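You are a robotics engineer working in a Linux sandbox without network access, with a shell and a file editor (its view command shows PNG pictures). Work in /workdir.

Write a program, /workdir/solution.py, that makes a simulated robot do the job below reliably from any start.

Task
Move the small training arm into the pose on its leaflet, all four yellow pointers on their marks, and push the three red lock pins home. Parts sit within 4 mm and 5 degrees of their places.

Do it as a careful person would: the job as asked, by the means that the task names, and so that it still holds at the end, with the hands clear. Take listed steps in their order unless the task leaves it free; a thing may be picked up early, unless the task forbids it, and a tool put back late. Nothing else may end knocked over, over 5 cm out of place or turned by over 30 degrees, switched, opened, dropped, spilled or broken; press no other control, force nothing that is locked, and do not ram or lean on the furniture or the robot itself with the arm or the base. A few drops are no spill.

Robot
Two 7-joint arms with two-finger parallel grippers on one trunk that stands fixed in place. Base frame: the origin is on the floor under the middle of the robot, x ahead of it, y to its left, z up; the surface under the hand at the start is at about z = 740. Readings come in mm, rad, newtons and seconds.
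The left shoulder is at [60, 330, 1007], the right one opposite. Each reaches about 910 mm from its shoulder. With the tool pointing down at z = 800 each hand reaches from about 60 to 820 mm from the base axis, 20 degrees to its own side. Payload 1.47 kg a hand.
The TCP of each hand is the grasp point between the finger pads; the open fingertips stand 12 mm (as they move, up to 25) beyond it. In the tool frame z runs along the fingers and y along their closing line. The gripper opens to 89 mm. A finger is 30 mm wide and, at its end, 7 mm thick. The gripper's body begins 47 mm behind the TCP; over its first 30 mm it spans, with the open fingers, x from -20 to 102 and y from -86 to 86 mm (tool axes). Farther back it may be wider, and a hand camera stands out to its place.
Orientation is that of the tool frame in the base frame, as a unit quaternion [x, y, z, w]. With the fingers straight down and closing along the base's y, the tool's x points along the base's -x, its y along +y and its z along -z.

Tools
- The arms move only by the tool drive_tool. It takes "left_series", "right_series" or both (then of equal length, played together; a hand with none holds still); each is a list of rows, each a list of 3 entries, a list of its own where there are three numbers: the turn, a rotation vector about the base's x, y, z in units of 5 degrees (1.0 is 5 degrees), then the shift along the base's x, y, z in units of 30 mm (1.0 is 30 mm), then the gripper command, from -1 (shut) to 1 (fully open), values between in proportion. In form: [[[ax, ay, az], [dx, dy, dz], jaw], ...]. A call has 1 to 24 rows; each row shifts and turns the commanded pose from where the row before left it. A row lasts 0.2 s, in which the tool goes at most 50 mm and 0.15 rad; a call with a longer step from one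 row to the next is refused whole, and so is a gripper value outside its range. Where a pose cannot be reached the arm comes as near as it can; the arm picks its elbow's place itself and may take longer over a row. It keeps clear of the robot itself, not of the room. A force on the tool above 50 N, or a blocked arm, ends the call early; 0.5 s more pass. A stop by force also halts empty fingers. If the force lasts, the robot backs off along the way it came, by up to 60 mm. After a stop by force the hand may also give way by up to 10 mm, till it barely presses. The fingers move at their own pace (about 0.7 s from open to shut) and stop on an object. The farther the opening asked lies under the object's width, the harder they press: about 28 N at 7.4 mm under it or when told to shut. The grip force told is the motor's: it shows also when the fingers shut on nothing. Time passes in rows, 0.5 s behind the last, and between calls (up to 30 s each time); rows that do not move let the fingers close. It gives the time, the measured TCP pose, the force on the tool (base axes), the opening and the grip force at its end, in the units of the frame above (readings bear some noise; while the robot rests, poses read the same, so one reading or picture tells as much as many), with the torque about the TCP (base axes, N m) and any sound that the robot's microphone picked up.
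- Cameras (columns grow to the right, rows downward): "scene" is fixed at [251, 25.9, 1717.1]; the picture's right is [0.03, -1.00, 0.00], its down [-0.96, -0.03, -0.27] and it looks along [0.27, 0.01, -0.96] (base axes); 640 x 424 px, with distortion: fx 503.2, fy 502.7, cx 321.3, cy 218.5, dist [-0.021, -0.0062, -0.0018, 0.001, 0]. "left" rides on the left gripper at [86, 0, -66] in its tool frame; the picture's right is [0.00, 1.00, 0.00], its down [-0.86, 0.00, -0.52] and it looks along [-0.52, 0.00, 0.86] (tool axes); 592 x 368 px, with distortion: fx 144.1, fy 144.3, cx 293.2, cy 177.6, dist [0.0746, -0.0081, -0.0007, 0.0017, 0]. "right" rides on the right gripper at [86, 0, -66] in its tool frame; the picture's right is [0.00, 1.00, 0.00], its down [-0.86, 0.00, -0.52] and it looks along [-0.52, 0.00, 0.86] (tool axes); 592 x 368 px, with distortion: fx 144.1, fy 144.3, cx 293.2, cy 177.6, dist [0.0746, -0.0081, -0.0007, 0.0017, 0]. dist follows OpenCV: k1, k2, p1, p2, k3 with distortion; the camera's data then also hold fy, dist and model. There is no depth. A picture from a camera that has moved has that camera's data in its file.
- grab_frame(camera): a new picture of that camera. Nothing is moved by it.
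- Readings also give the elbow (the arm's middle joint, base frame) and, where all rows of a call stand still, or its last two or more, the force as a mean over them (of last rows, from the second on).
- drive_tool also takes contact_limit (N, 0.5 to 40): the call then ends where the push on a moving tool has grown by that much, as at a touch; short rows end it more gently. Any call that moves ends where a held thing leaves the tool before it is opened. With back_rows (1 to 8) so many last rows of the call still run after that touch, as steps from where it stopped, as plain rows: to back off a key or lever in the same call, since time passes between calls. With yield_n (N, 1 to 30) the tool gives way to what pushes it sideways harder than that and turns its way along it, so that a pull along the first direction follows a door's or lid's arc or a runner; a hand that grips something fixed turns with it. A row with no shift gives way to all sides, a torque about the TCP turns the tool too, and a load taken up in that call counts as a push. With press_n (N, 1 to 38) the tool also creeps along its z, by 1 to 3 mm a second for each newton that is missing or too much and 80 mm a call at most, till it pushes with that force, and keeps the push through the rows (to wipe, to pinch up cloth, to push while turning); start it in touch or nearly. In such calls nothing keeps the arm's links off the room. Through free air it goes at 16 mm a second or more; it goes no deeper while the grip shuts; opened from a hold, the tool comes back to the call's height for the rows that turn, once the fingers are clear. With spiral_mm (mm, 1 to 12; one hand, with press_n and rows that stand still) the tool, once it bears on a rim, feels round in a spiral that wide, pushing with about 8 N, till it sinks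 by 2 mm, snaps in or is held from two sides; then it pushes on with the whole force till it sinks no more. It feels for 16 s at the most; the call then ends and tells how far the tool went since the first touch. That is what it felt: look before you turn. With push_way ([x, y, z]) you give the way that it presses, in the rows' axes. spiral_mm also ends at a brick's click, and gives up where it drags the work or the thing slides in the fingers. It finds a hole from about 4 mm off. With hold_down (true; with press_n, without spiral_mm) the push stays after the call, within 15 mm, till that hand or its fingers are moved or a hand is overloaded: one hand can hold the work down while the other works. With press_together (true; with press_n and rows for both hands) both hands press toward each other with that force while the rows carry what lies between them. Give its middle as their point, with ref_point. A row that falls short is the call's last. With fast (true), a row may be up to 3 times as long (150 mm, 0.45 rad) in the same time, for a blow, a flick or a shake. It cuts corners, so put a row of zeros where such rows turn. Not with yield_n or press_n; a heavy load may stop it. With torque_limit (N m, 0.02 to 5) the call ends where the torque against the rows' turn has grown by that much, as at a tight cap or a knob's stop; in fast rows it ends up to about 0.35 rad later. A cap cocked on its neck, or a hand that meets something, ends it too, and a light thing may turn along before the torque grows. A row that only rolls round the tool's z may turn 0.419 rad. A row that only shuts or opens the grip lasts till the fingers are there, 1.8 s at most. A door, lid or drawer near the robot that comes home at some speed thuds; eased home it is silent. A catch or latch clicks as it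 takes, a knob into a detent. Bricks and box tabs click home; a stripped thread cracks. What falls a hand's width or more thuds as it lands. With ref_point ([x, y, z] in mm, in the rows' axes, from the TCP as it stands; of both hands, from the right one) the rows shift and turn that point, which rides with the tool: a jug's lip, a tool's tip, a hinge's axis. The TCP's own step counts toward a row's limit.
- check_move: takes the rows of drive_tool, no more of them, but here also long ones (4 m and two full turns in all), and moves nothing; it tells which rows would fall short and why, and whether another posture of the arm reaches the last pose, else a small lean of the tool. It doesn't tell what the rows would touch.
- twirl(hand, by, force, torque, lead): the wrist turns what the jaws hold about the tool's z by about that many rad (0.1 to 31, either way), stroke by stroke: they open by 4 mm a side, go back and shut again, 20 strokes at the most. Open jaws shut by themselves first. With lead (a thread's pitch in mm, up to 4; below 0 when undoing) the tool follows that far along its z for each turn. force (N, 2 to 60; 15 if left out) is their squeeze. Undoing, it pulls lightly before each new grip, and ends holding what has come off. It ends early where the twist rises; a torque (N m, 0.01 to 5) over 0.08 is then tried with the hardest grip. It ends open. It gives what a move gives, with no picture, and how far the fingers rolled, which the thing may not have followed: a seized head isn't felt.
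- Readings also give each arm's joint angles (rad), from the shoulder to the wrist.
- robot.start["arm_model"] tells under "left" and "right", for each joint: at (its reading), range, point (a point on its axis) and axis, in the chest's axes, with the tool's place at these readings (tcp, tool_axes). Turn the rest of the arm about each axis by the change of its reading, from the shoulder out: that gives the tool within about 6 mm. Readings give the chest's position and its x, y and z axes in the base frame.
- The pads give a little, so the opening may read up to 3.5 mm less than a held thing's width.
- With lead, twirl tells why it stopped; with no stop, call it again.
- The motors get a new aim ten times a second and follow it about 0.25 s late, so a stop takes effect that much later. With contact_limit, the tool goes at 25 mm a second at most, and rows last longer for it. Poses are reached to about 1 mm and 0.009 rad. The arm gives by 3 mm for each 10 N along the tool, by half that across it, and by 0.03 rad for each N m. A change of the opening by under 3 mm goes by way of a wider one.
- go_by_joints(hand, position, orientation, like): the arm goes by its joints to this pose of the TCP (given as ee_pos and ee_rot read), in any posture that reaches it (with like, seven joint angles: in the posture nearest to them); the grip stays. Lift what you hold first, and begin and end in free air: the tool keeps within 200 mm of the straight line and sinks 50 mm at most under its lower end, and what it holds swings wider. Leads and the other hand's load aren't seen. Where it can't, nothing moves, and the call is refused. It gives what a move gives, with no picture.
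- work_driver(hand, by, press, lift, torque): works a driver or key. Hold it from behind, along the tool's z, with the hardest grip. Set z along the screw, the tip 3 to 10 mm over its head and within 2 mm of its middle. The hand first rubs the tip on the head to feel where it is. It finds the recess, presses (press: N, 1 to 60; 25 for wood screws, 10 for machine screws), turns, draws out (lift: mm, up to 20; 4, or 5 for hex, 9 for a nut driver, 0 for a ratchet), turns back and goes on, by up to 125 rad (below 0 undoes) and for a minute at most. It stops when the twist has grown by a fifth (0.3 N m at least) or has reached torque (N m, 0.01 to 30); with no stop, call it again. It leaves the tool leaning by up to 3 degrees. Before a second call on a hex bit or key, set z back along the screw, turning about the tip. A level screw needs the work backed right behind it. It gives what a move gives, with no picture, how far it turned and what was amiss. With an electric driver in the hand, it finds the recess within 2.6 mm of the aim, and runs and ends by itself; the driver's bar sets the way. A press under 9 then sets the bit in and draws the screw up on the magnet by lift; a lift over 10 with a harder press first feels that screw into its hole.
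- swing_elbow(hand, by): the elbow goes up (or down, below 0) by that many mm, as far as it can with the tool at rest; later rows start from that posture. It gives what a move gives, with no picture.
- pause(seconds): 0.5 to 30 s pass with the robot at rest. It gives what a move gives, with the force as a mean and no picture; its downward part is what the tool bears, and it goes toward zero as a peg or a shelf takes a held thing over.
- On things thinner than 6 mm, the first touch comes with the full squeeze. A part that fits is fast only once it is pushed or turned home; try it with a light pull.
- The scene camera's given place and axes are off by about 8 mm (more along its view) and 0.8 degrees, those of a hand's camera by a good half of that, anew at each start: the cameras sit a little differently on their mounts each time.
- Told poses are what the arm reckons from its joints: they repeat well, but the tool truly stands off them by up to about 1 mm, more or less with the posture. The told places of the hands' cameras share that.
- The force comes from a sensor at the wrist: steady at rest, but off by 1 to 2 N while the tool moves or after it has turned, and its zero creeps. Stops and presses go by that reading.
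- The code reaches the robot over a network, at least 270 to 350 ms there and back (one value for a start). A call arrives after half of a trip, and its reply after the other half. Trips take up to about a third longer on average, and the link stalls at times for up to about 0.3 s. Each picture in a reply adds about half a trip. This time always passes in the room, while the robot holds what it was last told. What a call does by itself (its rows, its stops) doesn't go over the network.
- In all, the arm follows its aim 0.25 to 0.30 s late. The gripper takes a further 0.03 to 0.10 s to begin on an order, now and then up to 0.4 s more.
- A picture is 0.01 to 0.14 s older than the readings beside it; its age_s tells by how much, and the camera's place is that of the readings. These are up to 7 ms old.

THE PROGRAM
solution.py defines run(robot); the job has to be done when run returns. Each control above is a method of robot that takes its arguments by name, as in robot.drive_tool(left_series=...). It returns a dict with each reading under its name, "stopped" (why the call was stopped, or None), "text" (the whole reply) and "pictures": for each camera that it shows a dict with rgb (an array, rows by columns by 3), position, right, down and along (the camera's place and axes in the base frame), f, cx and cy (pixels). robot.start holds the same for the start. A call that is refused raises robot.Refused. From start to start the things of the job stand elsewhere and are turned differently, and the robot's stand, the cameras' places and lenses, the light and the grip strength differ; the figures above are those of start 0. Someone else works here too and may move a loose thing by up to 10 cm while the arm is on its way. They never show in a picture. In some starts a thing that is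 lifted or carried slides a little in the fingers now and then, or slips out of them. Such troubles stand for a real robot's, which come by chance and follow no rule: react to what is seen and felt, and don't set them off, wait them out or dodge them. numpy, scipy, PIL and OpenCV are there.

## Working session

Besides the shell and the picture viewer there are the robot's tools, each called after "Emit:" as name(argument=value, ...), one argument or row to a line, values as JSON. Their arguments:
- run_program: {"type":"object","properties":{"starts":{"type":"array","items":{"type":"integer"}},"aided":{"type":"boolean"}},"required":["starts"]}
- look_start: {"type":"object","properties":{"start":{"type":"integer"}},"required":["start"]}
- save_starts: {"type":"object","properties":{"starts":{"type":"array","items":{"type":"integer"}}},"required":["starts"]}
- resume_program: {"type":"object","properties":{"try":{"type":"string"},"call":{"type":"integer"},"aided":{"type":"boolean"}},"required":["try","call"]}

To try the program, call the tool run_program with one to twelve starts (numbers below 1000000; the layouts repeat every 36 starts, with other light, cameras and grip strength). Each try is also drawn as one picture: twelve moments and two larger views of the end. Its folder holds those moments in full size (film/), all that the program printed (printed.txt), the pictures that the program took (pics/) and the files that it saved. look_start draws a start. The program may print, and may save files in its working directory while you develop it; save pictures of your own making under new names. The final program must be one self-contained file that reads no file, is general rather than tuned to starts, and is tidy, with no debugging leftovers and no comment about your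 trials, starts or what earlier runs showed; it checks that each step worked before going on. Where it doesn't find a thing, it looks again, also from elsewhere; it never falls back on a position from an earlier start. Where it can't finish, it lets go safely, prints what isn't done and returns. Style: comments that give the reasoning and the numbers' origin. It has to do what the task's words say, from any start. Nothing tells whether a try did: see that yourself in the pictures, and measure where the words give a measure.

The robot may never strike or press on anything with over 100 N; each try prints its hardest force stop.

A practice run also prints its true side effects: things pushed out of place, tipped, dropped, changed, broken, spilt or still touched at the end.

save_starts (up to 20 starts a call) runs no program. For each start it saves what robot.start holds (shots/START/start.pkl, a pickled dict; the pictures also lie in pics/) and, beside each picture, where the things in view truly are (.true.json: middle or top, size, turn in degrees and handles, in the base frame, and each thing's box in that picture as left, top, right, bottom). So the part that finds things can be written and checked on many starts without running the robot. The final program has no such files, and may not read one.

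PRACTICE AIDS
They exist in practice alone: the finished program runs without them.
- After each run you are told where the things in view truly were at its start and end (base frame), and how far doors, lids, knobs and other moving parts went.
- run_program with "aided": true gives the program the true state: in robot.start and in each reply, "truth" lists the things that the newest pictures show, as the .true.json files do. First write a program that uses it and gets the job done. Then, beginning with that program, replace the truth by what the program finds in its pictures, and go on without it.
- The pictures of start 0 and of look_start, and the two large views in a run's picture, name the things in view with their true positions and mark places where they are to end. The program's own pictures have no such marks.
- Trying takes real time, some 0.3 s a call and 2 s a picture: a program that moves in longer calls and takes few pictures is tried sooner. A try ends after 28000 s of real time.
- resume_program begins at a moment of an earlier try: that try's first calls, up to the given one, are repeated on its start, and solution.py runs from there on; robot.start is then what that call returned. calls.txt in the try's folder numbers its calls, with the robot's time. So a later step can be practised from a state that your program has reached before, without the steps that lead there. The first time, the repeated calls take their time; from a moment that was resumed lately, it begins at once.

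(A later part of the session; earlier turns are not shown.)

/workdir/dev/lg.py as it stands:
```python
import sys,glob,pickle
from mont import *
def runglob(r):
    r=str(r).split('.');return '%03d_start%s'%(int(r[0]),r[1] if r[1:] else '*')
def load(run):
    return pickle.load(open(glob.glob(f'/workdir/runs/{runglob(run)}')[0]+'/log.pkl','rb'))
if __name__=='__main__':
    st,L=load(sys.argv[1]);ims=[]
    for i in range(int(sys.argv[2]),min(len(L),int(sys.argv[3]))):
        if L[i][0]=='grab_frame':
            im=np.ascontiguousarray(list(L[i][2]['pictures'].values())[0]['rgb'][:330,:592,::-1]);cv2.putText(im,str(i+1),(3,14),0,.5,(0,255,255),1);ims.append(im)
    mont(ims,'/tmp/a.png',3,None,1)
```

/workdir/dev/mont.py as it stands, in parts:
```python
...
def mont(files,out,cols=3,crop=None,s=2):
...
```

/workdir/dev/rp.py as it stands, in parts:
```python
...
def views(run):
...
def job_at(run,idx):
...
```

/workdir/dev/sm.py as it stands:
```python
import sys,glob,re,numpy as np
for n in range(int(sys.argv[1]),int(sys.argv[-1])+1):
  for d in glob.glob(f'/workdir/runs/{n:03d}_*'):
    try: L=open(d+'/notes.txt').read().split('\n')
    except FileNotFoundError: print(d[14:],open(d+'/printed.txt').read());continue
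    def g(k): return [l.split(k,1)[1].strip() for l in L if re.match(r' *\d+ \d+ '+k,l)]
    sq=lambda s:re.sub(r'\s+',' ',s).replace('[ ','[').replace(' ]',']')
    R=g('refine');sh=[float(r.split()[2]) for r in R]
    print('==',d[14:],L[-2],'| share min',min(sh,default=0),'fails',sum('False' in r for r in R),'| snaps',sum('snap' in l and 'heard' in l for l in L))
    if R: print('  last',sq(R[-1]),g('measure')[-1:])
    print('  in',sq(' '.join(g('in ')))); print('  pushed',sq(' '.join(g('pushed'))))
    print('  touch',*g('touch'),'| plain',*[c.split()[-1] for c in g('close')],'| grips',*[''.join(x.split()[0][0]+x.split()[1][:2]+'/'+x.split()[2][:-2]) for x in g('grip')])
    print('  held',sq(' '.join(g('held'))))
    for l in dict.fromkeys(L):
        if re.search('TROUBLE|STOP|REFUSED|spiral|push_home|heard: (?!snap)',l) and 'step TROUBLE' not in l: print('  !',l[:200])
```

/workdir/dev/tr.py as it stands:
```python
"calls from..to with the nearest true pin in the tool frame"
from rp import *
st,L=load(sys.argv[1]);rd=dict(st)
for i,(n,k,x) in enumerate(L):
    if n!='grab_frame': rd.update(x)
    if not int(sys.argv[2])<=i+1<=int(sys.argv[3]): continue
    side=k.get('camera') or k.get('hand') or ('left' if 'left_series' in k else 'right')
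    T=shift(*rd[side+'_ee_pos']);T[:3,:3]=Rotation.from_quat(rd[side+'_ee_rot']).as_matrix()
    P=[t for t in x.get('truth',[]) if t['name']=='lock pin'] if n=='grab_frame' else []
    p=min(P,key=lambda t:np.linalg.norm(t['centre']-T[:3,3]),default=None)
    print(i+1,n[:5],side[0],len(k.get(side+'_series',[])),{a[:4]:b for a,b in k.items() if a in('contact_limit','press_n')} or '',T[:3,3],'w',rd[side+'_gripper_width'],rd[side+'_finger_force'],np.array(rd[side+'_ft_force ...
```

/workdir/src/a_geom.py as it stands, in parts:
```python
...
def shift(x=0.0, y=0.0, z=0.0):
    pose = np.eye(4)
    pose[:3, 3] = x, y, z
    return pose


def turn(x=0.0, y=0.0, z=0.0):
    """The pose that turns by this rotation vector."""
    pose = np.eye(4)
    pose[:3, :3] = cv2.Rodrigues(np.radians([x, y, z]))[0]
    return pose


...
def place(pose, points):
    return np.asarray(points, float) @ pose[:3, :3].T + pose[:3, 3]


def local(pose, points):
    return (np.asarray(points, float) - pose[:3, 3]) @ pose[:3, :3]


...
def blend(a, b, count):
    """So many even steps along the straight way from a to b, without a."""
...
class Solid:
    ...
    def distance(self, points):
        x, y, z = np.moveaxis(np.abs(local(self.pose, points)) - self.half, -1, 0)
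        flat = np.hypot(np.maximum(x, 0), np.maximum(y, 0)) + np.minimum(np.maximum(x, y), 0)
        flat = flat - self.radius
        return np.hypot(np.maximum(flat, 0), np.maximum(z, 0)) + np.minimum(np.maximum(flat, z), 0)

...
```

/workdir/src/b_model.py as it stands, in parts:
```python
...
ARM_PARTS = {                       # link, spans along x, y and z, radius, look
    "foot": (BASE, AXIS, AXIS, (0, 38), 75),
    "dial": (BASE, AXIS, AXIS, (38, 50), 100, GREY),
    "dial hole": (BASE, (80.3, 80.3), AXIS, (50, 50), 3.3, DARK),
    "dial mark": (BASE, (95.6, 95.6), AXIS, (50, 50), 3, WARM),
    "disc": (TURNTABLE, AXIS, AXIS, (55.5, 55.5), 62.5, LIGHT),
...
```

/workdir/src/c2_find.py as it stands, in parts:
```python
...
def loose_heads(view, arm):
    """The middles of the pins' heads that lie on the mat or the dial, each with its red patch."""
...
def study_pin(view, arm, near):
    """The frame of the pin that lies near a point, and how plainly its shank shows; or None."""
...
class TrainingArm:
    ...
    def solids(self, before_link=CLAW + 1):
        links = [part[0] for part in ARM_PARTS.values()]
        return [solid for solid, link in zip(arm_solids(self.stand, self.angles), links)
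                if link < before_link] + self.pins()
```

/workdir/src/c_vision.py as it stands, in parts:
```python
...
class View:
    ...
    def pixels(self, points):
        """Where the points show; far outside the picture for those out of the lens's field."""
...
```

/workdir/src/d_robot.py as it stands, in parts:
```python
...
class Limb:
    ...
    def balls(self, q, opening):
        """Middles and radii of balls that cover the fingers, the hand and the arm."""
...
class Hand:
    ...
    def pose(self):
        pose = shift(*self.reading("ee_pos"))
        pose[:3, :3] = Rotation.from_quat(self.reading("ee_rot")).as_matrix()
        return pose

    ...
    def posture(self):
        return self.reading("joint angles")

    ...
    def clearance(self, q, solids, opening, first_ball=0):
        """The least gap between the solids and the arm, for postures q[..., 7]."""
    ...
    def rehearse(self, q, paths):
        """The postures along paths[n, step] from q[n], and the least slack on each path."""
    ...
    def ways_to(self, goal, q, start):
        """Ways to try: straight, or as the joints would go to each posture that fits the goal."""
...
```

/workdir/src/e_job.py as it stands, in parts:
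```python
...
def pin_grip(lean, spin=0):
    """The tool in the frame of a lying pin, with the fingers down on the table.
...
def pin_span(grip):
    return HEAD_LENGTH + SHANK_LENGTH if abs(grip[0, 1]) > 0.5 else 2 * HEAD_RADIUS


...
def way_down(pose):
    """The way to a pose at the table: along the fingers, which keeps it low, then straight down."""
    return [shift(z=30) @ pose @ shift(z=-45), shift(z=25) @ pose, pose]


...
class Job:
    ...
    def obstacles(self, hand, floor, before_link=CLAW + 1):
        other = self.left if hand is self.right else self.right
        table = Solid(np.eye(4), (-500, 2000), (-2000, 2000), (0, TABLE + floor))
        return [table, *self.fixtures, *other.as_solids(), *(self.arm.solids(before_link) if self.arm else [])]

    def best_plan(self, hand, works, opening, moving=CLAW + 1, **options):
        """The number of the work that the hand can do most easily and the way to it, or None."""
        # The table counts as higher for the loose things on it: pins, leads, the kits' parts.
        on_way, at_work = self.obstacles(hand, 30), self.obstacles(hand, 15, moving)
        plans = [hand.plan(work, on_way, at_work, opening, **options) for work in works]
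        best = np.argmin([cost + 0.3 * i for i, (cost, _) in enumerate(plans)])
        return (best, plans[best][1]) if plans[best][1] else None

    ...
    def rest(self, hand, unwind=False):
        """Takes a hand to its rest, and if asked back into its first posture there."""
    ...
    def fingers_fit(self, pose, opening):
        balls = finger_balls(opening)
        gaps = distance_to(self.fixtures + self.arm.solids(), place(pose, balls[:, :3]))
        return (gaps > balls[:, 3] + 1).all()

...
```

Emit:
run_program(
  starts=[4,7,11,19,20,21],
  aided=true,
)

```text
start 4: the program ran to its end; ended at 517 s after 252 calls; force stops 0; side effects: none; picture: runs/017_start4/film.png
truly, at the start (base frame, mm): lock pin middle [553.0, -113.0, 748.0], turned 62.0 degrees; lock pin middle [706.0, 173.0, 748.0], turned 55.0 degrees; lock pin middle [684.0, 258.0, 748.0], turned -168.0 degrees; green forearm middle [617.0, -96.0, 903.0], turned to -96.0 degrees (shut -105.0, open 20.0); orange claw middle [576.0, -47.0, 829.0], turned to 45.0 degrees (shut -80.0, open 80.0); blue upper arm middle [648.0, -132.0, 871.0], turned to 43.0 degrees (shut 30.0, open 120.0); brass thumb nut middle [505.0, 385.0, 748.0], turned 90.0 degrees; training arm turntable middle [675.0, -166.0, 819.0], turned to 40.0 degrees (shut -60.0, open 60.0); blue gear motor middle [605.0, 385.0, 751.0], turned -90.0 degrees; brass thumb nut middle [499.0, 445.0, 748.0], turned 90.0 degrees
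truly, at the end (base frame, mm): lock pin middle [619.0, -223.0, 805.0], turned 118.0 degrees; lock pin middle [644.0, -157.0, 859.0], turned -90.0 degrees; lock pin middle [644.0, -141.0, 916.0], turned -90.0 degrees; black lead middle [575.0, -380.0, 743.0]; red lead middle [575.0, -490.0, 743.0]; green forearm middle [675.0, -124.0, 947.0], turned to -50.6 degrees (shut -105.0, open 20.0); blue gear motor middle [605.0, 385.0, 751.0], turned -90.0 degrees; blue upper arm middle [675.0, -149.0, 888.0], turned to 74.1 degrees (shut 30.0, open 120.0); black plug middle [672.0, -407.0, 746.0], turned -90.0 degrees; black plug middle [672.0, -353.0, 746.0], turned -90.0 degrees; training arm turntable middle [674.0, -166.0, 819.0], turned to 0.0 degrees (shut -60.0, open 60.0); red plug middle [672.0, -463.0, 746.0], turned -90.0 degrees; red plug middle [672.0, -517.0, 746.0], turned -90.0 degrees
truly, parts that move: green forearm turns from -105 (shut) to 20 (open) degrees: -96 at the start, -96.2 to -49.9 on the way, -50.6 at the end; orange claw turns from -80 (shut) to 80 (open) degrees: 45 at the start, -60.8 to 45 on the way, -60.8 at the end; blue upper arm turns from 30 (shut) to 120 (open) degrees: 43 at the start, 42.9 to 74.6 on the way, 74.1 at the end; training arm turntable turns from -60 (shut) to 60 (open) degrees: 40 at the start, 0 to 40 on the way, 0 at the end
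Setback: the right hand did not arrive: stopped in row 2 (right hand): the force on the tool changed by as much as was asked; the commanded pose now lies on the row's line, as far along as the tool got
Setback: the pin is no longer where it was
Setback: the pin is no longer where it was
Done.

start 7: the program ran to its end; ended at 730 s after 335 calls; force stops 0; side effects: none; picture: runs/017_start7/film.png
truly, at the start (base frame, mm): lock pin middle [554.0, -96.0, 748.0], turned -78.0 degrees; lock pin middle [647.0, -43.0, 748.0], turned -155.0 degrees; lock pin middle [567.0, -188.0, 748.0], turned -87.0 degrees; green forearm middle [617.0, -296.0, 903.0], turned to -96.0 degrees (shut -105.0, open 20.0); orange claw middle [576.0, -247.0, 829.0], turned to 45.0 degrees (shut -80.0, open 80.0); blue upper arm middle [648.0, -333.0, 871.0], turned to 43.0 degrees (shut 30.0, open 120.0); brass thumb nut middle [505.0, 185.0, 748.0], turned 90.0 degrees; blue gear motor middle [605.0, 185.0, 751.0], turned -90.0 degrees; brass thumb nut middle [499.0, 245.0, 748.0], turned 90.0 degrees; rover wheel middle [606.0, 265.0, 771.0], turned -180.0 degrees; training arm turntable middle [675.0, -366.0, 819.0], turned to 40.0 degrees (shut -60.0, open 60.0); radio module middle [715.0, 160.0, 760.0], turned -88.0 degrees; brass thumb nut middle [505.0, 305.0, 748.0], turned 90.0 degrees; range sensor middle [774.0, 220.0, 754.0], turned -92.0 degrees; driver module middle [725.0, 280.0, 750.0], turned -84.0 degrees; black lead middle [575.0, -580.0, 743.0]
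truly, at the end (base frame, mm): lock pin middle [644.0, -358.0, 859.0], turned -89.0 degrees; lock pin middle [647.0, -43.0, 748.0], turned -155.0 degrees; lock pin middle [619.0, -423.0, 805.0], turned 140.0 degrees; green forearm middle [675.0, -326.0, 947.0], turned to -51.2 degrees (shut -105.0, open 20.0); orange claw middle [674.0, -235.0, 977.0], turned to -59.6 degrees (shut -80.0, open 80.0); blue upper arm middle [675.0, -350.0, 888.0], turned to 74.7 degrees (shut 30.0, open 120.0); spacer sleeve middle [510.0, 380.0, 754.0], turned 90.0 degrees; training arm turntable middle [674.0, -366.0, 819.0], turned to 0.3 degrees (shut -60.0, open 60.0); brass thumb nut middle [505.0, 305.0, 748.0], turned 90.0 degrees; brass thumb nut middle [499.0, 245.0, 748.0], turned 90.0 degrees; black lead middle [575.0, -580.0, 743.0]; rover chassis middle [680.0, 430.0, 780.0], turned -90.0 degrees; rover wheel middle [606.0, 265.0, 771.0], turned -180.0 degrees; brass thumb nut middle [505.0, 185.0, 748.0], turned 90.0 degrees
truly, parts that move: green forearm turns from -105 (shut) to 20 (open) degrees: -96 at the start, -96.3 to -50.6 on the way, -51.2 at the end; orange claw turns from -80 (shut) to 80 (open) degrees: 45 at the start, -59.6 to 45 on the way, -59.6 at the end; blue upper arm turns from 30 (shut) to 120 (open) degrees: 43 at the start, 42.7 to 75 on the way, 74.7 at the end; training arm turntable turns from -60 (shut) to 60 (open) degrees: 40 at the start, 0 to 40 on the way, 0.3 at the end
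Setback: the right hand did not arrive: stopped in row 24 (right hand): the held thing left the tool; the commanded pose is now the measured one
Setback: a pin lies out of reach
Setback: a pin lies out of reach
Setback: a pin lies out of reach
Setback: a pin lies out of reach
Setback: a pin lies out of reach
Setback: a pin lies out of reach
Setback: a pin lies out of reach
Setback: a pin lies out of reach
Setback: a pin lies out of reach
Setback: a pin lies out of reach
Setback: a pin lies out of reach
Setback: a pin lies out of reach
Setback: a pin lies out of reach
Setback: a pin lies out of reach
Setback: a pin lies out of reach
Setback: a pin lies out of reach
Not done: the elbow's pin is not home

start 11: the program ran to its end; ended at 573 s after 263 calls; force stops 0; side effects: none; picture: runs/017_start11/film.png
truly, at the start (base frame, mm): lock pin middle [533.0, 67.0, 748.0], turned -116.0 degrees; lock pin middle [759.0, 321.0, 748.0], turned 101.0 degrees; lock pin middle [462.0, 325.0, 748.0], turned -9.0 degrees; green forearm middle [567.0, 4.0, 903.0], turned to -96.0 degrees (shut -105.0, open 20.0); blue upper arm middle [598.0, -32.0, 871.0], turned to 43.0 degrees (shut 30.0, open 120.0); orange claw middle [526.0, 53.0, 829.0], turned to 45.0 degrees (shut -80.0, open 80.0); training arm turntable middle [625.0, -66.0, 819.0], turned to 40.0 degrees (shut -60.0, open 60.0); brass thumb nut middle [455.0, 485.0, 748.0], turned 90.0 degrees
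truly, at the end (base frame, mm): lock pin middle [569.0, -122.0, 805.0], turned -177.0 degrees; lock pin middle [594.0, -40.0, 915.0], turned 90.0 degrees; lock pin middle [594.0, -57.0, 859.0], turned -90.0 degrees; brass thumb nut middle [455.0, 485.0, 748.0], turned 90.0 degrees; brass thumb nut middle [449.0, 545.0, 748.0], turned 90.0 degrees; red lead middle [525.0, -390.0, 743.0]; brass thumb nut middle [455.0, 605.0, 748.0], turned 90.0 degrees; rover wheel middle [555.0, 565.0, 771.0], turned -180.0 degrees; black lead middle [525.0, -280.0, 743.0]; blue gear motor middle [555.0, 485.0, 751.0], turned -90.0 degrees; spacer sleeve middle [460.0, 680.0, 754.0], turned 90.0 degrees; red plug middle [622.0, -363.0, 746.0], turned -90.0 degrees; red plug middle [622.0, -417.0, 746.0], turned -90.0 degrees; black plug middle [622.0, -307.0, 746.0], turned -90.0 degrees; black plug middle [622.0, -253.0, 746.0], turned -90.0 degrees; radio module middle [665.0, 460.0, 760.0], turned -88.0 degrees
truly, parts that move: green forearm turns from -105 (shut) to 20 (open) degrees: -96 at the start, -96.2 to -50.3 on the way, -51.2 at the end; blue upper arm turns from 30 (shut) to 120 (open) degrees: 43 at the start, 42.9 to 74.9 on the way, 73.3 at the end; orange claw turns from -80 (shut) to 80 (open) degrees: 45 at the start, -60.6 to 45 on the way, -60.6 at the end; training arm turntable turns from -60 (shut) to 60 (open) degrees: 40 at the start, -1.5 to 40.3 on the way, -0.5 at the end
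Setback: the right hand did not arrive: stopped in row 1 (right hand): the held thing left the tool; the commanded pose is now the measured one
Setback: the pin is no longer where it was
Done.

start 19: the program ran to its end; ended at 631 s after 298 calls; force stops 0; side effects: none; picture: runs/017_start19/film.png
truly, at the start (base frame, mm): lock pin middle [616.0, 103.0, 748.0], turned 87.0 degrees; lock pin middle [500.0, 165.0, 748.0], turned 169.0 degrees; lock pin middle [685.0, 172.0, 748.0], turned -11.0 degrees; green forearm middle [567.0, 4.0, 903.0], turned to -96.0 degrees (shut -105.0, open 20.0); blue upper arm middle [598.0, -33.0, 871.0], turned to 43.0 degrees (shut 30.0, open 120.0); orange claw middle [526.0, 53.0, 829.0], turned to 45.0 degrees (shut -80.0, open 80.0); training arm turntable middle [625.0, -66.0, 819.0], turned to 40.0 degrees (shut -60.0, open 60.0); black lead middle [525.0, -280.0, 743.0]; black plug middle [622.0, -253.0, 746.0], turned -90.0 degrees; black plug middle [622.0, -307.0, 746.0], turned -90.0 degrees; brass thumb nut middle [455.0, 485.0, 748.0], turned 90.0 degrees; red lead middle [525.0, -390.0, 743.0]; red plug middle [622.0, -363.0, 746.0], turned -90.0 degrees; blue gear motor middle [555.0, 485.0, 751.0], turned -90.0 degrees
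truly, at the end (base frame, mm): lock pin middle [594.0, -40.0, 915.0], turned -90.0 degrees; lock pin middle [594.0, -57.0, 859.0], turned -90.0 degrees; lock pin middle [569.0, -123.0, 805.0], turned 150.0 degrees; brass thumb nut middle [455.0, 485.0, 748.0], turned 90.0 degrees; brass thumb nut middle [449.0, 545.0, 748.0], turned 90.0 degrees; red lead middle [525.0, -390.0, 743.0]; brass thumb nut middle [455.0, 605.0, 748.0], turned 90.0 degrees; rover wheel middle [556.0, 565.0, 771.0], turned -180.0 degrees; black lead middle [525.0, -280.0, 743.0]; blue gear motor middle [555.0, 485.0, 751.0], turned -90.0 degrees; spacer sleeve middle [460.0, 680.0, 754.0], turned 90.0 degrees; red plug middle [622.0, -363.0, 746.0], turned -90.0 degrees; red plug middle [622.0, -417.0, 746.0], turned -90.0 degrees; black plug middle [622.0, -307.0, 746.0], turned -90.0 degrees; black plug middle [622.0, -253.0, 746.0], turned -90.0 degrees; radio module middle [665.0, 460.0, 760.0], turned -88.0 degrees
truly, parts that move: green forearm turns from -105 (shut) to 20 (open) degrees: -96 at the start, -96.2 to -49.5 on the way, -50.1 at the end; blue upper arm turns from 30 (shut) to 120 (open) degrees: 43 at the start, 42.6 to 75 on the way, 73.3 at the end; orange claw turns from -80 (shut) to 80 (open) degrees: 45 at the start, -60.3 to 45 on the way, -60.3 at the end; training arm turntable turns from -60 (shut) to 60 (open) degrees: 40 at the start, -0.5 to 40 on the way, -0.4 at the end
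Setback: the pin is no longer where it was
Done.

start 20: the program ran to its end; ended at 726 s after 298 calls; force stops 0; side effects: none; picture: runs/017_start20/film.png
truly, at the start (base frame, mm): lock pin middle [683.0, -44.0, 748.0], turned -34.0 degrees; lock pin middle [663.0, -235.0, 748.0], turned 3.0 degrees; lock pin middle [531.0, -153.0, 748.0], turned 54.0 degrees; green forearm middle [617.0, -296.0, 903.0], turned to -96.0 degrees (shut -105.0, open 20.0); blue upper arm middle [648.0, -333.0, 871.0], turned to 43.0 degrees (shut 30.0, open 120.0); orange claw middle [576.0, -247.0, 829.0], turned to 45.0 degrees (shut -80.0, open 80.0); training arm turntable middle [675.0, -366.0, 819.0], turned to 40.0 degrees (shut -60.0, open 60.0); brass thumb nut middle [505.0, 185.0, 748.0], turned 90.0 degrees; brass thumb nut middle [499.0, 245.0, 748.0], turned 90.0 degrees; blue gear motor middle [605.0, 185.0, 751.0], turned -90.0 degrees; rover wheel middle [606.0, 265.0, 771.0], turned -180.0 degrees; brass thumb nut middle [505.0, 305.0, 748.0], turned 90.0 degrees; black lead middle [575.0, -580.0, 743.0]; radio module middle [715.0, 160.0, 760.0], turned -88.0 degrees; black plug middle [672.0, -553.0, 746.0], turned -90.0 degrees; spacer sleeve middle [510.0, 380.0, 754.0], turned 90.0 degrees
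truly, at the end (base frame, mm): lock pin middle [683.0, -44.0, 748.0], turned -34.0 degrees; lock pin middle [663.0, -235.0, 748.0], turned 3.0 degrees; lock pin middle [531.0, -153.0, 748.0], turned 54.0 degrees; green forearm middle [675.0, -326.0, 947.0], turned to -49.8 degrees (shut -105.0, open 20.0); orange claw middle [674.0, -236.0, 979.0], turned to -60.1 degrees (shut -80.0, open 80.0); blue upper arm middle [675.0, -350.0, 888.0], turned to 74.7 degrees (shut 30.0, open 120.0); spacer sleeve middle [510.0, 380.0, 754.0], turned 90.0 degrees; training arm turntable middle [674.0, -366.0, 819.0], turned to 0.6 degrees (shut -60.0, open 60.0); brass thumb nut middle [505.0, 305.0, 748.0], turned 90.0 degrees; brass thumb nut middle [499.0, 245.0, 748.0], turned 90.0 degrees; black lead middle [575.0, -580.0, 743.0]; rover chassis middle [680.0, 430.0, 780.0], turned -90.0 degrees; rover wheel middle [606.0, 265.0, 771.0], turned -180.0 degrees; brass thumb nut middle [505.0, 185.0, 748.0], turned 90.0 degrees
truly, parts that move: green forearm turns from -105 (shut) to 20 (open) degrees: -96 at the start, -96.2 to -49.8 on the way, -49.8 at the end; blue upper arm turns from 30 (shut) to 120 (open) degrees: 43 at the start, 42.9 to 74.9 on the way, 74.7 at the end; orange claw turns from -80 (shut) to 80 (open) degrees: 45 at the start, -60.1 to 45 on the way, -60.1 at the end; training arm turntable turns from -60 (shut) to 60 (open) degrees: 40 at the start, 0.3 to 40.1 on the way, 0.6 at the end
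Setback: a pin lies out of reach
Setback: a pin lies out of reach
Setback: a pin lies out of reach
Setback: a pin lies out of reach
Setback: a pin lies out of reach
Setback: a pin lies out of reach
Setback: a pin lies out of reach
Setback: a pin lies out of reach
Setback: a pin lies out of reach
Setback: a pin lies out of reach
Setback: a pin lies out of reach
Setback: a pin lies out of reach
Setback: a pin lies out of reach
Setback: a pin lies out of reach
Setback: a pin lies out of reach
Setback: a pin lies out of reach
Setback: a pin lies out of reach
Setback: a pin lies out of reach
Setback: a pin lies out of reach
Not done: the turntable's pin is not home; the shoulder's pin is not home; the elbow's pin is not home

start 21: the program ran to its end; ended at 460 s after 225 calls; force stops 0; side effects: none; picture: runs/017_start21/film.png
truly, at the start (base frame, mm): lock pin middle [619.0, 277.0, 748.0], turned -110.0 degrees; lock pin middle [400.0, 51.0, 748.0], turned 59.0 degrees; lock pin middle [629.0, 70.0, 748.0], turned 41.0 degrees; green forearm middle [567.0, -46.0, 903.0], turned to -96.0 degrees (shut -105.0, open 20.0); blue upper arm middle [598.0, -82.0, 871.0], turned to 43.0 degrees (shut 30.0, open 120.0); orange claw middle [526.0, 3.0, 829.0], turned to 45.0 degrees (shut -80.0, open 80.0); training arm turntable middle [625.0, -116.0, 819.0], turned to 40.0 degrees (shut -60.0, open 60.0); black lead middle [525.0, -330.0, 743.0]; black plug middle [622.0, -303.0, 746.0], turned -90.0 degrees; brass thumb nut middle [455.0, 435.0, 748.0], turned 90.0 degrees; blue gear motor middle [555.0, 435.0, 751.0], turned -90.0 degrees; black plug middle [622.0, -357.0, 746.0], turned -90.0 degrees; brass thumb nut middle [449.0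, 495.0, 748.0], turned 90.0 degrees; red lead middle [525.0, -440.0, 743.0]; red plug middle [622.0, -413.0, 746.0], turned -90.0 degrees; radio module middle [665.0, 410.0, 760.0], turned -88.0 degrees
truly, at the end (base frame, mm): lock pin middle [594.0, -90.0, 915.0], turned -90.0 degrees; lock pin middle [594.0, -106.0, 859.0], turned -90.0 degrees; lock pin middle [569.0, -172.0, 805.0], turned 7.0 degrees; brass thumb nut middle [449.0, 495.0, 748.0], turned 90.0 degrees; brass thumb nut middle [455.0, 435.0, 748.0], turned 90.0 degrees; brass thumb nut middle [455.0, 555.0, 748.0], turned 90.0 degrees; rover wheel middle [556.0, 515.0, 771.0], turned -180.0 degrees; black lead middle [525.0, -330.0, 743.0]; red lead middle [525.0, -440.0, 743.0]; spacer sleeve middle [460.0, 630.0, 754.0], turned 90.0 degrees; blue gear motor middle [555.0, 435.0, 751.0], turned -90.0 degrees; black plug middle [622.0, -357.0, 746.0], turned -90.0 degrees; red plug middle [622.0, -413.0, 746.0], turned -90.0 degrees; black plug middle [622.0, -303.0, 746.0], turned -90.0 degrees; red plug middle [622.0, -467.0, 746.0], turned -90.0 degrees; green forearm middle [625.0, -73.0, 946.0], turned to -50.1 degrees (shut -105.0, open 20.0)
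truly, parts that move: green forearm turns from -105 (shut) to 20 (open) degrees: -96 at the start, -96.2 to -49.7 on the way, -50.1 at the end; blue upper arm turns from 30 (shut) to 120 (open) degrees: 43 at the start, 42.4 to 74.5 on the way, 73.4 at the end; orange claw turns from -80 (shut) to 80 (open) degrees: 45 at the start, -60.8 to 45 on the way, -60.8 at the end; training arm turntable turns from -60 (shut) to 60 (open) degrees: 40 at the start, -0.5 to 40 on the way, -0.5 at the end
Setback: the pin is no longer where it was
Done.
```

```bash
cd /workdir/dev; python sm.py 17
```

```text
== 017_start7   730 335 cpu 53.29 | share min 0.73 fails 0 | snaps 2
  last 3 True 0.84 [675.3 -364.9 -0.2 0.1] [0.1 74.6 -51. -59.4] [4.3 5.2 -0.6 -0.1 -0. -0.3] [0.3, 74.7, -51.2, -59.6] ["{'turntable': 2.9, 'shoulder': 1.1}"]
  in [-8.8 -0.1 -0.1] [-8.7 -0.1 -0.]
  pushed 16 [3.9 0.6 -0.4] 16 [0.8 0.3 0.]
  touch 0.1 0.4 0.1 | plain 17.71 38.75 130.69 79.86 3.55 11.7 0.43 9.06 82.6 75.7 82.46 80.44 74.86 78.88 83.18 79.89 85.12 92.7 16.22 15.77 5.64 9.78 67.21 3.71 11.18 | grips r16/15 r16/15 r16/15
  held [0.5 -0. -1.1 5.2] 0.58 [0.2 -0.1 -1.2 4.] 0.42 [0.6 -0. -0.7 5.7] 0.55 [0.7 -0.1 -0.4 6.1] 0.58 [0.7 0. -0.4 4.8] 0.39
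  !   222 107 STOP stopped in row 24 (right hand): the held thing left the tool; the commanded pose is now the measured one
  !   222 107 insert TROUBLE the right hand did not arrive: stopped in row 24 (right hand): the held thing left the tool; the commanded pose is now the measured one
== 017_start4   517 252 cpu 26.37 | share min 0.75 fails 0 | snaps 3
  last 3 True 0.79 [675.1 -164.7 -0.4 0.] [-0.1 74. -50.4 -60.6] [-1.3 -3.1 -14.4 -0.2 0.6 0.] [0.0, 74.1, -50.6, -60.8] ["{'turntable': 2.7, 'shoulder': 1.2, 'elbow': 2.1}"]
  in [-13.6 0.4 0.6] [-8.3 0.4 -0.2] [-15.4 0. 0.6]
  pushed 16 [1.6 0.3 0.2] 16 [1.7 1. -0.4]
  touch -0.04 0.1 0.3 0.0 0.24 0.0 | plain 29.1 78.33 26.4 60.89 64.42 18.16 | grips r16/30 r16/30 r16/30 r16/15 l16/15 r16/15 r16/15 l16/0 r16/15
  held [-2.7 0.4 -2.5 -8.7] 0.55 [0.8 -0.2 -0.1 5.] 0.88 [0.6 -0.2 0. 0.6] 0.42 [-0.7 -0.3 -3.3 9.8] 0.94 [0.8 0.2 -0.3 3.5] 0.88 [0.8 -0.1 0. 3.] 0.42 [1.2 -0.3 -1.7 7.9] 0.85 [0.8 0.3 -0.1 5.8] 0.82 [0.8 -0.1 -0. 5.8] 0.45
  !   161 74 pick TROUBLE the right hand did not arrive: stopped in row 2 (right hand): the force on the tool changed by as much as was asked; the commanded pose now lies on the row's line, as far along a
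  !   188 90 pick TROUBLE the pin is no longer where it was
  !   344 169 pick TROUBLE the pin is no longer where it was
  !   488 241 STOP stopped in row 2 (right hand): it sank and bears again, or is held from two sides; the commanded pose is now the measured one
  !   488 241 spiral [-0.5 -0.1  0.9]
== 017_start19   631 298 cpu 36.12 | share min 0.73 fails 0 | snaps 3
  last 3 True 0.79 [625. -64.7 -1.5 0.2] [-0.4 73.2 -49.8 -60.1] [2.1 -3.3 -2.3 0.1 0.3 -0.] [-0.4, 73.3, -50.1, -60.3] ["{'turntable': 2.3, 'shoulder': 0.9, 'elbow': 1.1}"]
  in [-13.5 0.8 2.] [-8.2 -0.6 -0.1] [-18.2 0.4 0.4]
  pushed 16 [1. 0.5 1.1] 16 [-0.3 0. -0.1]
  touch -0.36 0.54 -0.2 -0.4 -0.2 -0.1 | plain 26.59 115.59 5.84 7.93 21.61 7.44 2.47 39.53 4.71 7.86 6.57 9.05 9.0 7.24 6.49 5.53 3.56 1.17 8.46 0.72 4.22 6.48 10.6 7.8 0.62 15.57 | grips r16/0 l16/0 r16/15 r16/15 r16/15 r16/15 r16/15
  held [0.6 0. -1.1 7.6] 0.67 [1.1 -0. -1.1 7.4] 0.88 [0.7 0.2 -0.2 5.6] 0.82 [0.7 -0.1 0.1 0.5] 0.52 [2.4 0.1 -1.7 11.5] 0.88 [0.9 -0.1 0.1 6.] 0.55 [1. -0. 0.2 5.1] 0.52 [0.8 -0.1 -0.9 5.6] 0.76 [0.5 0.1 -0.6 7.6] 0.42
  !   400 187 pick TROUBLE the pin is no longer where it was
  !   605 287 STOP stopped in row 2 (right hand): it sank and bears again, or is held from two sides; the commanded pose is now the measured one
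  !   605 287 spiral [0.6 0.7 0.7]
== 017_start11   573 263 cpu 31.86 | share min 0.65 fails 0 | snaps 3
  last 3 True 0.77 [625.9 -64.8 -1.5 0.2] [-0.6 73.1 -50.8 -60.7] [-1.4 1.3 -3.2 0.1 0.1 0.] [-0.5, 73.3, -51.2, -60.6] ["{'turntable': 2.1, 'shoulder': 1.6, 'elbow': -1.1}"]
  in [-8.3 0.1 0.9] [-13.7 -0.7 0.7] [-20.6 0.6 -0.2]
  pushed 16 [1.4 0.2 0.4] 16 [0.5 -0.3 0.6] 16 [-4.9 0.2 0.9] 26 [-0.3 1.5 0.6]
  touch 0.2 0.2 0.51 0.1 -0.2 0.0 | plain 15.92 70.47 13.75 24.27 131.69 | grips r16/15 r16/15 l48/45 r16/15 l48/20 l16/15 r16/15
  held [0.7 -0.1 -0.6 5.7] 0.55 [0.7 -0.2 -0.7 4.4] 0.39 [0.3 -0.3 -1. 5.8] 0.79 [0. 0. 0. 0.] 0.0 [0.4 -0.1 -1.3 6.4] 0.61 [0.2 0. -1.2 6.7] 0.48 [-2.1 -0. -3.6 7.2] 0.7 [0.5 -0.3 -0.3 7.2] 0.91 [0.9 -0. -0.1 10.] 0.45
  !   272 135 ['heard: thud']
  !   274 137 STOP stopped in row 1 (right hand): the held thing left the tool; the commanded pose is now the measured one
  !   275 138 insert TROUBLE the right hand did not arrive: stopped in row 1 (right hand): the held thing left the tool; the commanded pose is now the measured one
  !   433 206 pick TROUBLE the pin is no longer where it was
  !   544 251 STOP stopped in row 2 (right hand): it sank and bears again, or is held from two sides; the commanded pose is now the measured one
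  !   544 251 spiral [-7.8 -2.8  1. ]
== 017_start21   460 225 cpu 23.7 | share min 0.7 fails 0 | snaps 3
  last 3 True 0.83 [625. -114.1 0. 0.1] [-0.6 73.4 -50. -60.8] [3.1 0.1 -2.2 -0.2 0.3 0.2] [-0.5, 73.4, -50.1, -60.8] ["{'turntable': 2.5, 'shoulder': 0.8, 'elbow': 1.5}"]
  in [-7.7 -0.4 -0.] [-8.4 -0. -0.4] [-8.4 0. 0.2]
  pushed 16 [2.9 0. -0.2] 16 [2.6 0.9 -0.6] 16 [1.2 0.9 0.2]
  touch -0.1 -0.16 -0.1 0.0 -0.06 0.2 | plain 40.95 135.26 36.54 28.75 18.99 | grips r16/15 r16/15 r16/0 r16/15 r16/15 l16/0 r16/15
  held [0.1 0.1 -2.7 9.7] 1.0 [-1.2 -0.4 -0.9 -3.7] 0.82 [0.4 -0.1 -0.4 3.] 0.91 [0.5 -0.1 -0.7 2.3] 0.42 [0.2 0. -0.5 4.] 0.79 [0.4 0.1 -0.7 3.8] 0.48 [-1. -0.2 0.9 0.2] 0.52 [0.6 0.1 -0.7 3.8] 0.85 [0.4 0.1 -0.6 4.3] 0.55
  !   198 95 pick TROUBLE the pin is no longer where it was
== 017_start20   726 298 cpu 89.81 | share min 0.72 fails 0 | snaps 0
  last 3 True 0.82 [674.7 -365. -0.9 0.1] [0.2 74.5 -49.7 -59.3] [-2.2 -4.6 -0. -0.5 -0. 0.5] [0.6, 74.7, -49.8, -60.1] ['{}']
  in 
  pushed 
  touch | plain 0 59.18 18.8 0 12.81 0 25.63 0 17.22 0 10.76 0 35.64 0 26.66 64.01 25.49 0 33.17 76.63 12.44 0 13.29 11.59 63.56 0 39.98 11.69 72.2 0 18.65 | grips
  held 
```

```bash
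cd /workdir/dev && export OMP_NUM_THREADS=1 && grep -h "find_pin \[" ../runs/017_start20/notes.txt | head -3; grep -h "find_pin \[" ../runs/017_start7/notes.txt | tail -2; cat > t14.py <<'E'
from rp import *
def why(J,h,pin,lean,spin):
    g=pin_grip(lean,spin);o=pin_span(g)+16;work=way_down(pin@g);q=h.posture()
    S,W=J.obstacles(h,30),J.obstacles(h,15)
    ways=h.ways_to(work[0],q,h.aim)
    if not len(ways): return 'no ik'
    steps=[p for a,b in zip(work,work[1:]) for p in blend(a,b,2)]
    P,sl=h.rehearse(np.tile(q,(len(ways),1)),np.concatenate([ways,np.tile(steps,(len(ways),1,1,1))],1))
    i=sl.argmax();m,r=h.limb.balls(P[i,24:],o);D=np.array([s.distance(m[:,8:])-r[8:] for s in W]);k=np.unravel_index(D.argmin(),D.shape)
    names=['table','leaflet','rack']+['fix']*5+['other']*(len(W)-8-len(J.arm.solids()))+list(ARM_PARTS)+['pin']*3
    G=h.clearance(P[:,:24],S,o)
    return 'fit %d slack %.2f room %.0f %s ball %d endgap %.0f best way %.0f -> %s'%(J.fingers_fit(pin@g,o),sl[i],D.min(),names[k[0]],k[2]+8,G[i,-1],G[sl>.15].min(1).max(initial=-99),bool(J.best_plan(h,[work],o)))
if __name__=='__main__':
  for run,idx,c,yaw in (('17.20',16,(663,-235,748),3),('17.7',335,(647,-43,748),-155)):
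    J,V=job_at(run,idx);J.rest(J.right);J.rest(J.left);pin=shift(*c)@turn(z=yaw+90)@shift(4);print(run,J.fixtures[1].pose[:2,3]-J.arm.stand[:2])
    for lean,spin in itertools.product((0,-15,20,-30),(0,180,90,-90) if run=='17.7' else (0,180)): print(' ',lean,spin,why(J,J.right,pin,lean,spin))
E
python t14.py; python tr.py 17.4 69 90 | cut -c1-170 | sed -n '1,6p;18,22p';python lg.py 17.4 68 74
```

```text
   49 20 find_pin [ 662. -233.  748.] 89.45
  178 76 find_pin [ 660.4 -232.7  748. ] 99.06
  207 89 find_pin [ 663.3 -230.9  748. ] 88.15
  692 320 find_pin [648.5 -46.3 748. ] -65.62
  720 333 find_pin [637.3 -22.8 748. ] 118.54
17.20 [-71. 300.]
  0 0 fit 0 slack 0.58 room -32 upper arm ball 25 endgap 1 best way -14 -> False
  0 180 fit 0 slack 0.58 room -7 forearm ball 10 endgap 2 best way -15 -> False
  -15 0 fit 1 slack 0.59 room -17 upper arm ball 25 endgap -3 best way -3 -> False
  -15 180 fit 0 slack 0.58 room -29 elbow drum ball 19 endgap -25 best way -25 -> False
  20 0 fit 0 slack 0.58 room -37 shoulder drum ball 25 endgap -32 best way -32 -> False
  20 180 fit 1 slack 0.59 room 12 wrist drum ball 10 endgap 33 best way -9 -> False
  -30 0 fit 1 slack 0.59 room 0 upper arm ball 25 endgap 20 best way 3 -> False
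  -30 180 fit 0 slack 0.58 room -42 upper arm ball 17 endgap -36 best way -36 -> False
17.7 [-71. 304.]
  0 0 fit 0 slack 0.63 room 6 rack ball 8 endgap 45 best way 45 -> True
  0 180 fit 0 slack 0.64 room 6 rack ball 9 endgap 40 best way 20 -> False
  0 90 fit 0 slack 0.37 room 14 rack ball 9 endgap 51 best way 43 -> True
  0 -90 fit 0 slack 0.63 room 14 rack ball 8 endgap 51 best way 29 -> False
  -15 0 fit 0 slack 0.63 room 9 rack ball 8 endgap 45 best way 26 -> False
  -15 180 fit 0 slack 0.64 room 8 rack ball 9 endgap 45 best way 45 -> True
  -15 90 no ik
  -15 -90 fit 0 slack 0.61 room 14 rack ball 8 endgap 50 best way 35 -> True
  20 0 fit 0 slack 0.64 room 8 rack ball 8 endgap 44 best way 44 -> True
  20 180 fit 0 slack 0.64 room 6 claw ball 27 endgap 32 best way 0 -> False
  20 90 fit 0 slack 0.60 room 14 rack ball 9 endgap 49 best way 49 -> True
  20 -90 no ik
  -30 0 fit 0 slack 0.63 room -18 claw ball 27 endgap -7 best way -4 -> False
  -30 180 fit 0 slack 0.64 room 7 rack ball 9 endgap 41 best way 41 -> True
  -30 90 no ik
  -30 -90 fit 0 slack 0.61 room 12 rack ball 8 endgap 46 best way 46 -> True
69 grab_ r 0  [560.9 -79.4 871.8] w 45.2 0.0 [ 0.3  3.7 -1. ]  [553.0, -113.0, 748.0] 62.0 90 [ 48.26  12.13 118.5 ]
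70 drive r 11  [ 539.8 -103.4  839.3] w 32.5 0.0 [-0.8  4.1 -1.8] 
71 grab_ r 0  [ 539.8 -103.4  839.3] w 32.5 0.0 [-0.8  4.1 -1.8]  [553.0, -113.0, 748.0] 62.0 90 [-31.26   0.31  87.32]
72 drive r 2 {'cont': 4} [ 558.2 -115.1  795.5] w 32.5 0.1 [-0.9  0.5  0.6] stopped in row 2 (right hand): the force on the to
73 drive r 1  [ 558.  -115.4  795.5] w 32.5 0.9 [-0.8  2.4  0.1] 
74 drive r 4  [ 538.1 -104.3  838.2] w 32.5 0.0 [ 0.1 -0.1  0. ] 
86 grab_ r 0  [ 537.6 -105.4  839. ] w 32.5 0.1 [-0.4  0.2  0.5]  [553.0, -113.0, 748.0] 62.0 90 [-30.99  -1.1   87.26]
87 drive r 2 {'cont': 4} [ 556.5 -116.8  794.2] w 32.5 0.0 [ 0.1 -0.2  0. ] 
88 grab_ r 0  [ 556.5 -116.8  794.2] w 32.5 0.0 [ 0.1 -0.2  0. ]  [553.0, -113.0, 748.0] 62.0 90 [-27.49  -1.43  37.46]
89 drive r 1  [ 556.4 -116.9  794.3] w 32.5 0.0 [ 0.3 -0.1  0. ] 
90 drive r 4  [ 536.6 -105.4  837.3] w 32.5 0.0 [-0.1  0.3 -0.1] 
```

```bash
cd /workdir/dev && export OMP_NUM_THREADS=1 && cat > t15.py <<'E'
from rp import *
def cases(runs):
    for run in runs:
        V,arm=views(run)
        for i,v in V.items():
            n={t['name']:t.get('now') for t in v.truth}
            for j,k in enumerate(['training arm turntable','blue upper arm','green forearm','orange claw']):
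                if k in n: arm.angles[j]=n[k]
            for t in v.truth:
                if t['name']=='lock pin' and abs(t['centre'][2]-748)<1:
                    pin=shift(*t['centre'])@turn(z=t['yaw']+90)@shift(4);c=local(v.pose,t['centre'])
                    if np.linalg.norm(c)<215 and np.hypot(*c[:2])<.75*c[2] and not 14<v.w<17: yield run,i,v,arm,pin
RUNS='15.0 16.1 16.4 16.5 16.8 17.4 17.7 17.11 17.19 17.20 17.21'.split()
def crop(v,p,txt,h=30):
    x,y=np.int32(v.pixels(p));im=np.pad(np.clip(v.rgb,0,255).astype(np.uint8),((h,h),(h,h),(0,0)))[y:y+2*h,x:x+2*h,::-1]
    im=cv2.resize(im,(180,180),interpolation=cv2.INTER_CUBIC)
    for k,t in enumerate(txt.split('|')): cv2.putText(im,t,(2,12+13*k),0,.42,(0,255,255))
    return im
if __name__=='__main__':
  ims=[];E=[];n=0
  for run,i,v,arm,pin in cases(sys.argv[1:] or RUNS):
    m=place(pin,[-14,0,0]);p,c=study_pin(v,arm,m);n+=1
    if p is None: ims.append(crop(v,m,f'{run} {i}|none heads={sum(np.linalg.norm(h[0]-m)<35 for h in loose_heads(v,arm))}'));continue
    s=np.sign(p[:3,0]@pin[:3,0]);e=local(pin,place(p,[-14,0,0]))+[14,0,0];yaw=np.degrees(np.arcsin(s*p[:3,0]@pin[:3,1]));E.append([*e[:2],yaw,s*c])
    if s*c<3 or abs(yaw)>9: ims.append(crop(v,m,f'{run} {i}|c {s*c:.0f} yaw {yaw:.0f}'))
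  E=np.array(E);print(n,len(E),E.mean(0),E.std(0),np.abs(E).max(0),np.sort(E[:,3])[:40].round(),len(ims));mont(ims[:60],'/tmp/a.png',10,None,1)
E
python t15.py
```

```text
259 245 [ 1.14  0.02 -0.62 25.7 ] [ 3.23  0.78  3.81 42.07] [ 22.32   3.    21.67 206.55] [-131.  -44.  -41.  -38.  -34.  -32.  -30.  -29.  -28.  -24.  -23.  -22.  -20.  -19.  -18.  -17.  -16.  -16.  -16.  -16.  -15.  -13.  -12.  -12.  -12.  -12.  -11.  -11.  -10.   -9.   -9.   -9.   -8.
   -7.   -7.   -6.   -6.   -6.   -6.   -5.] 91
```

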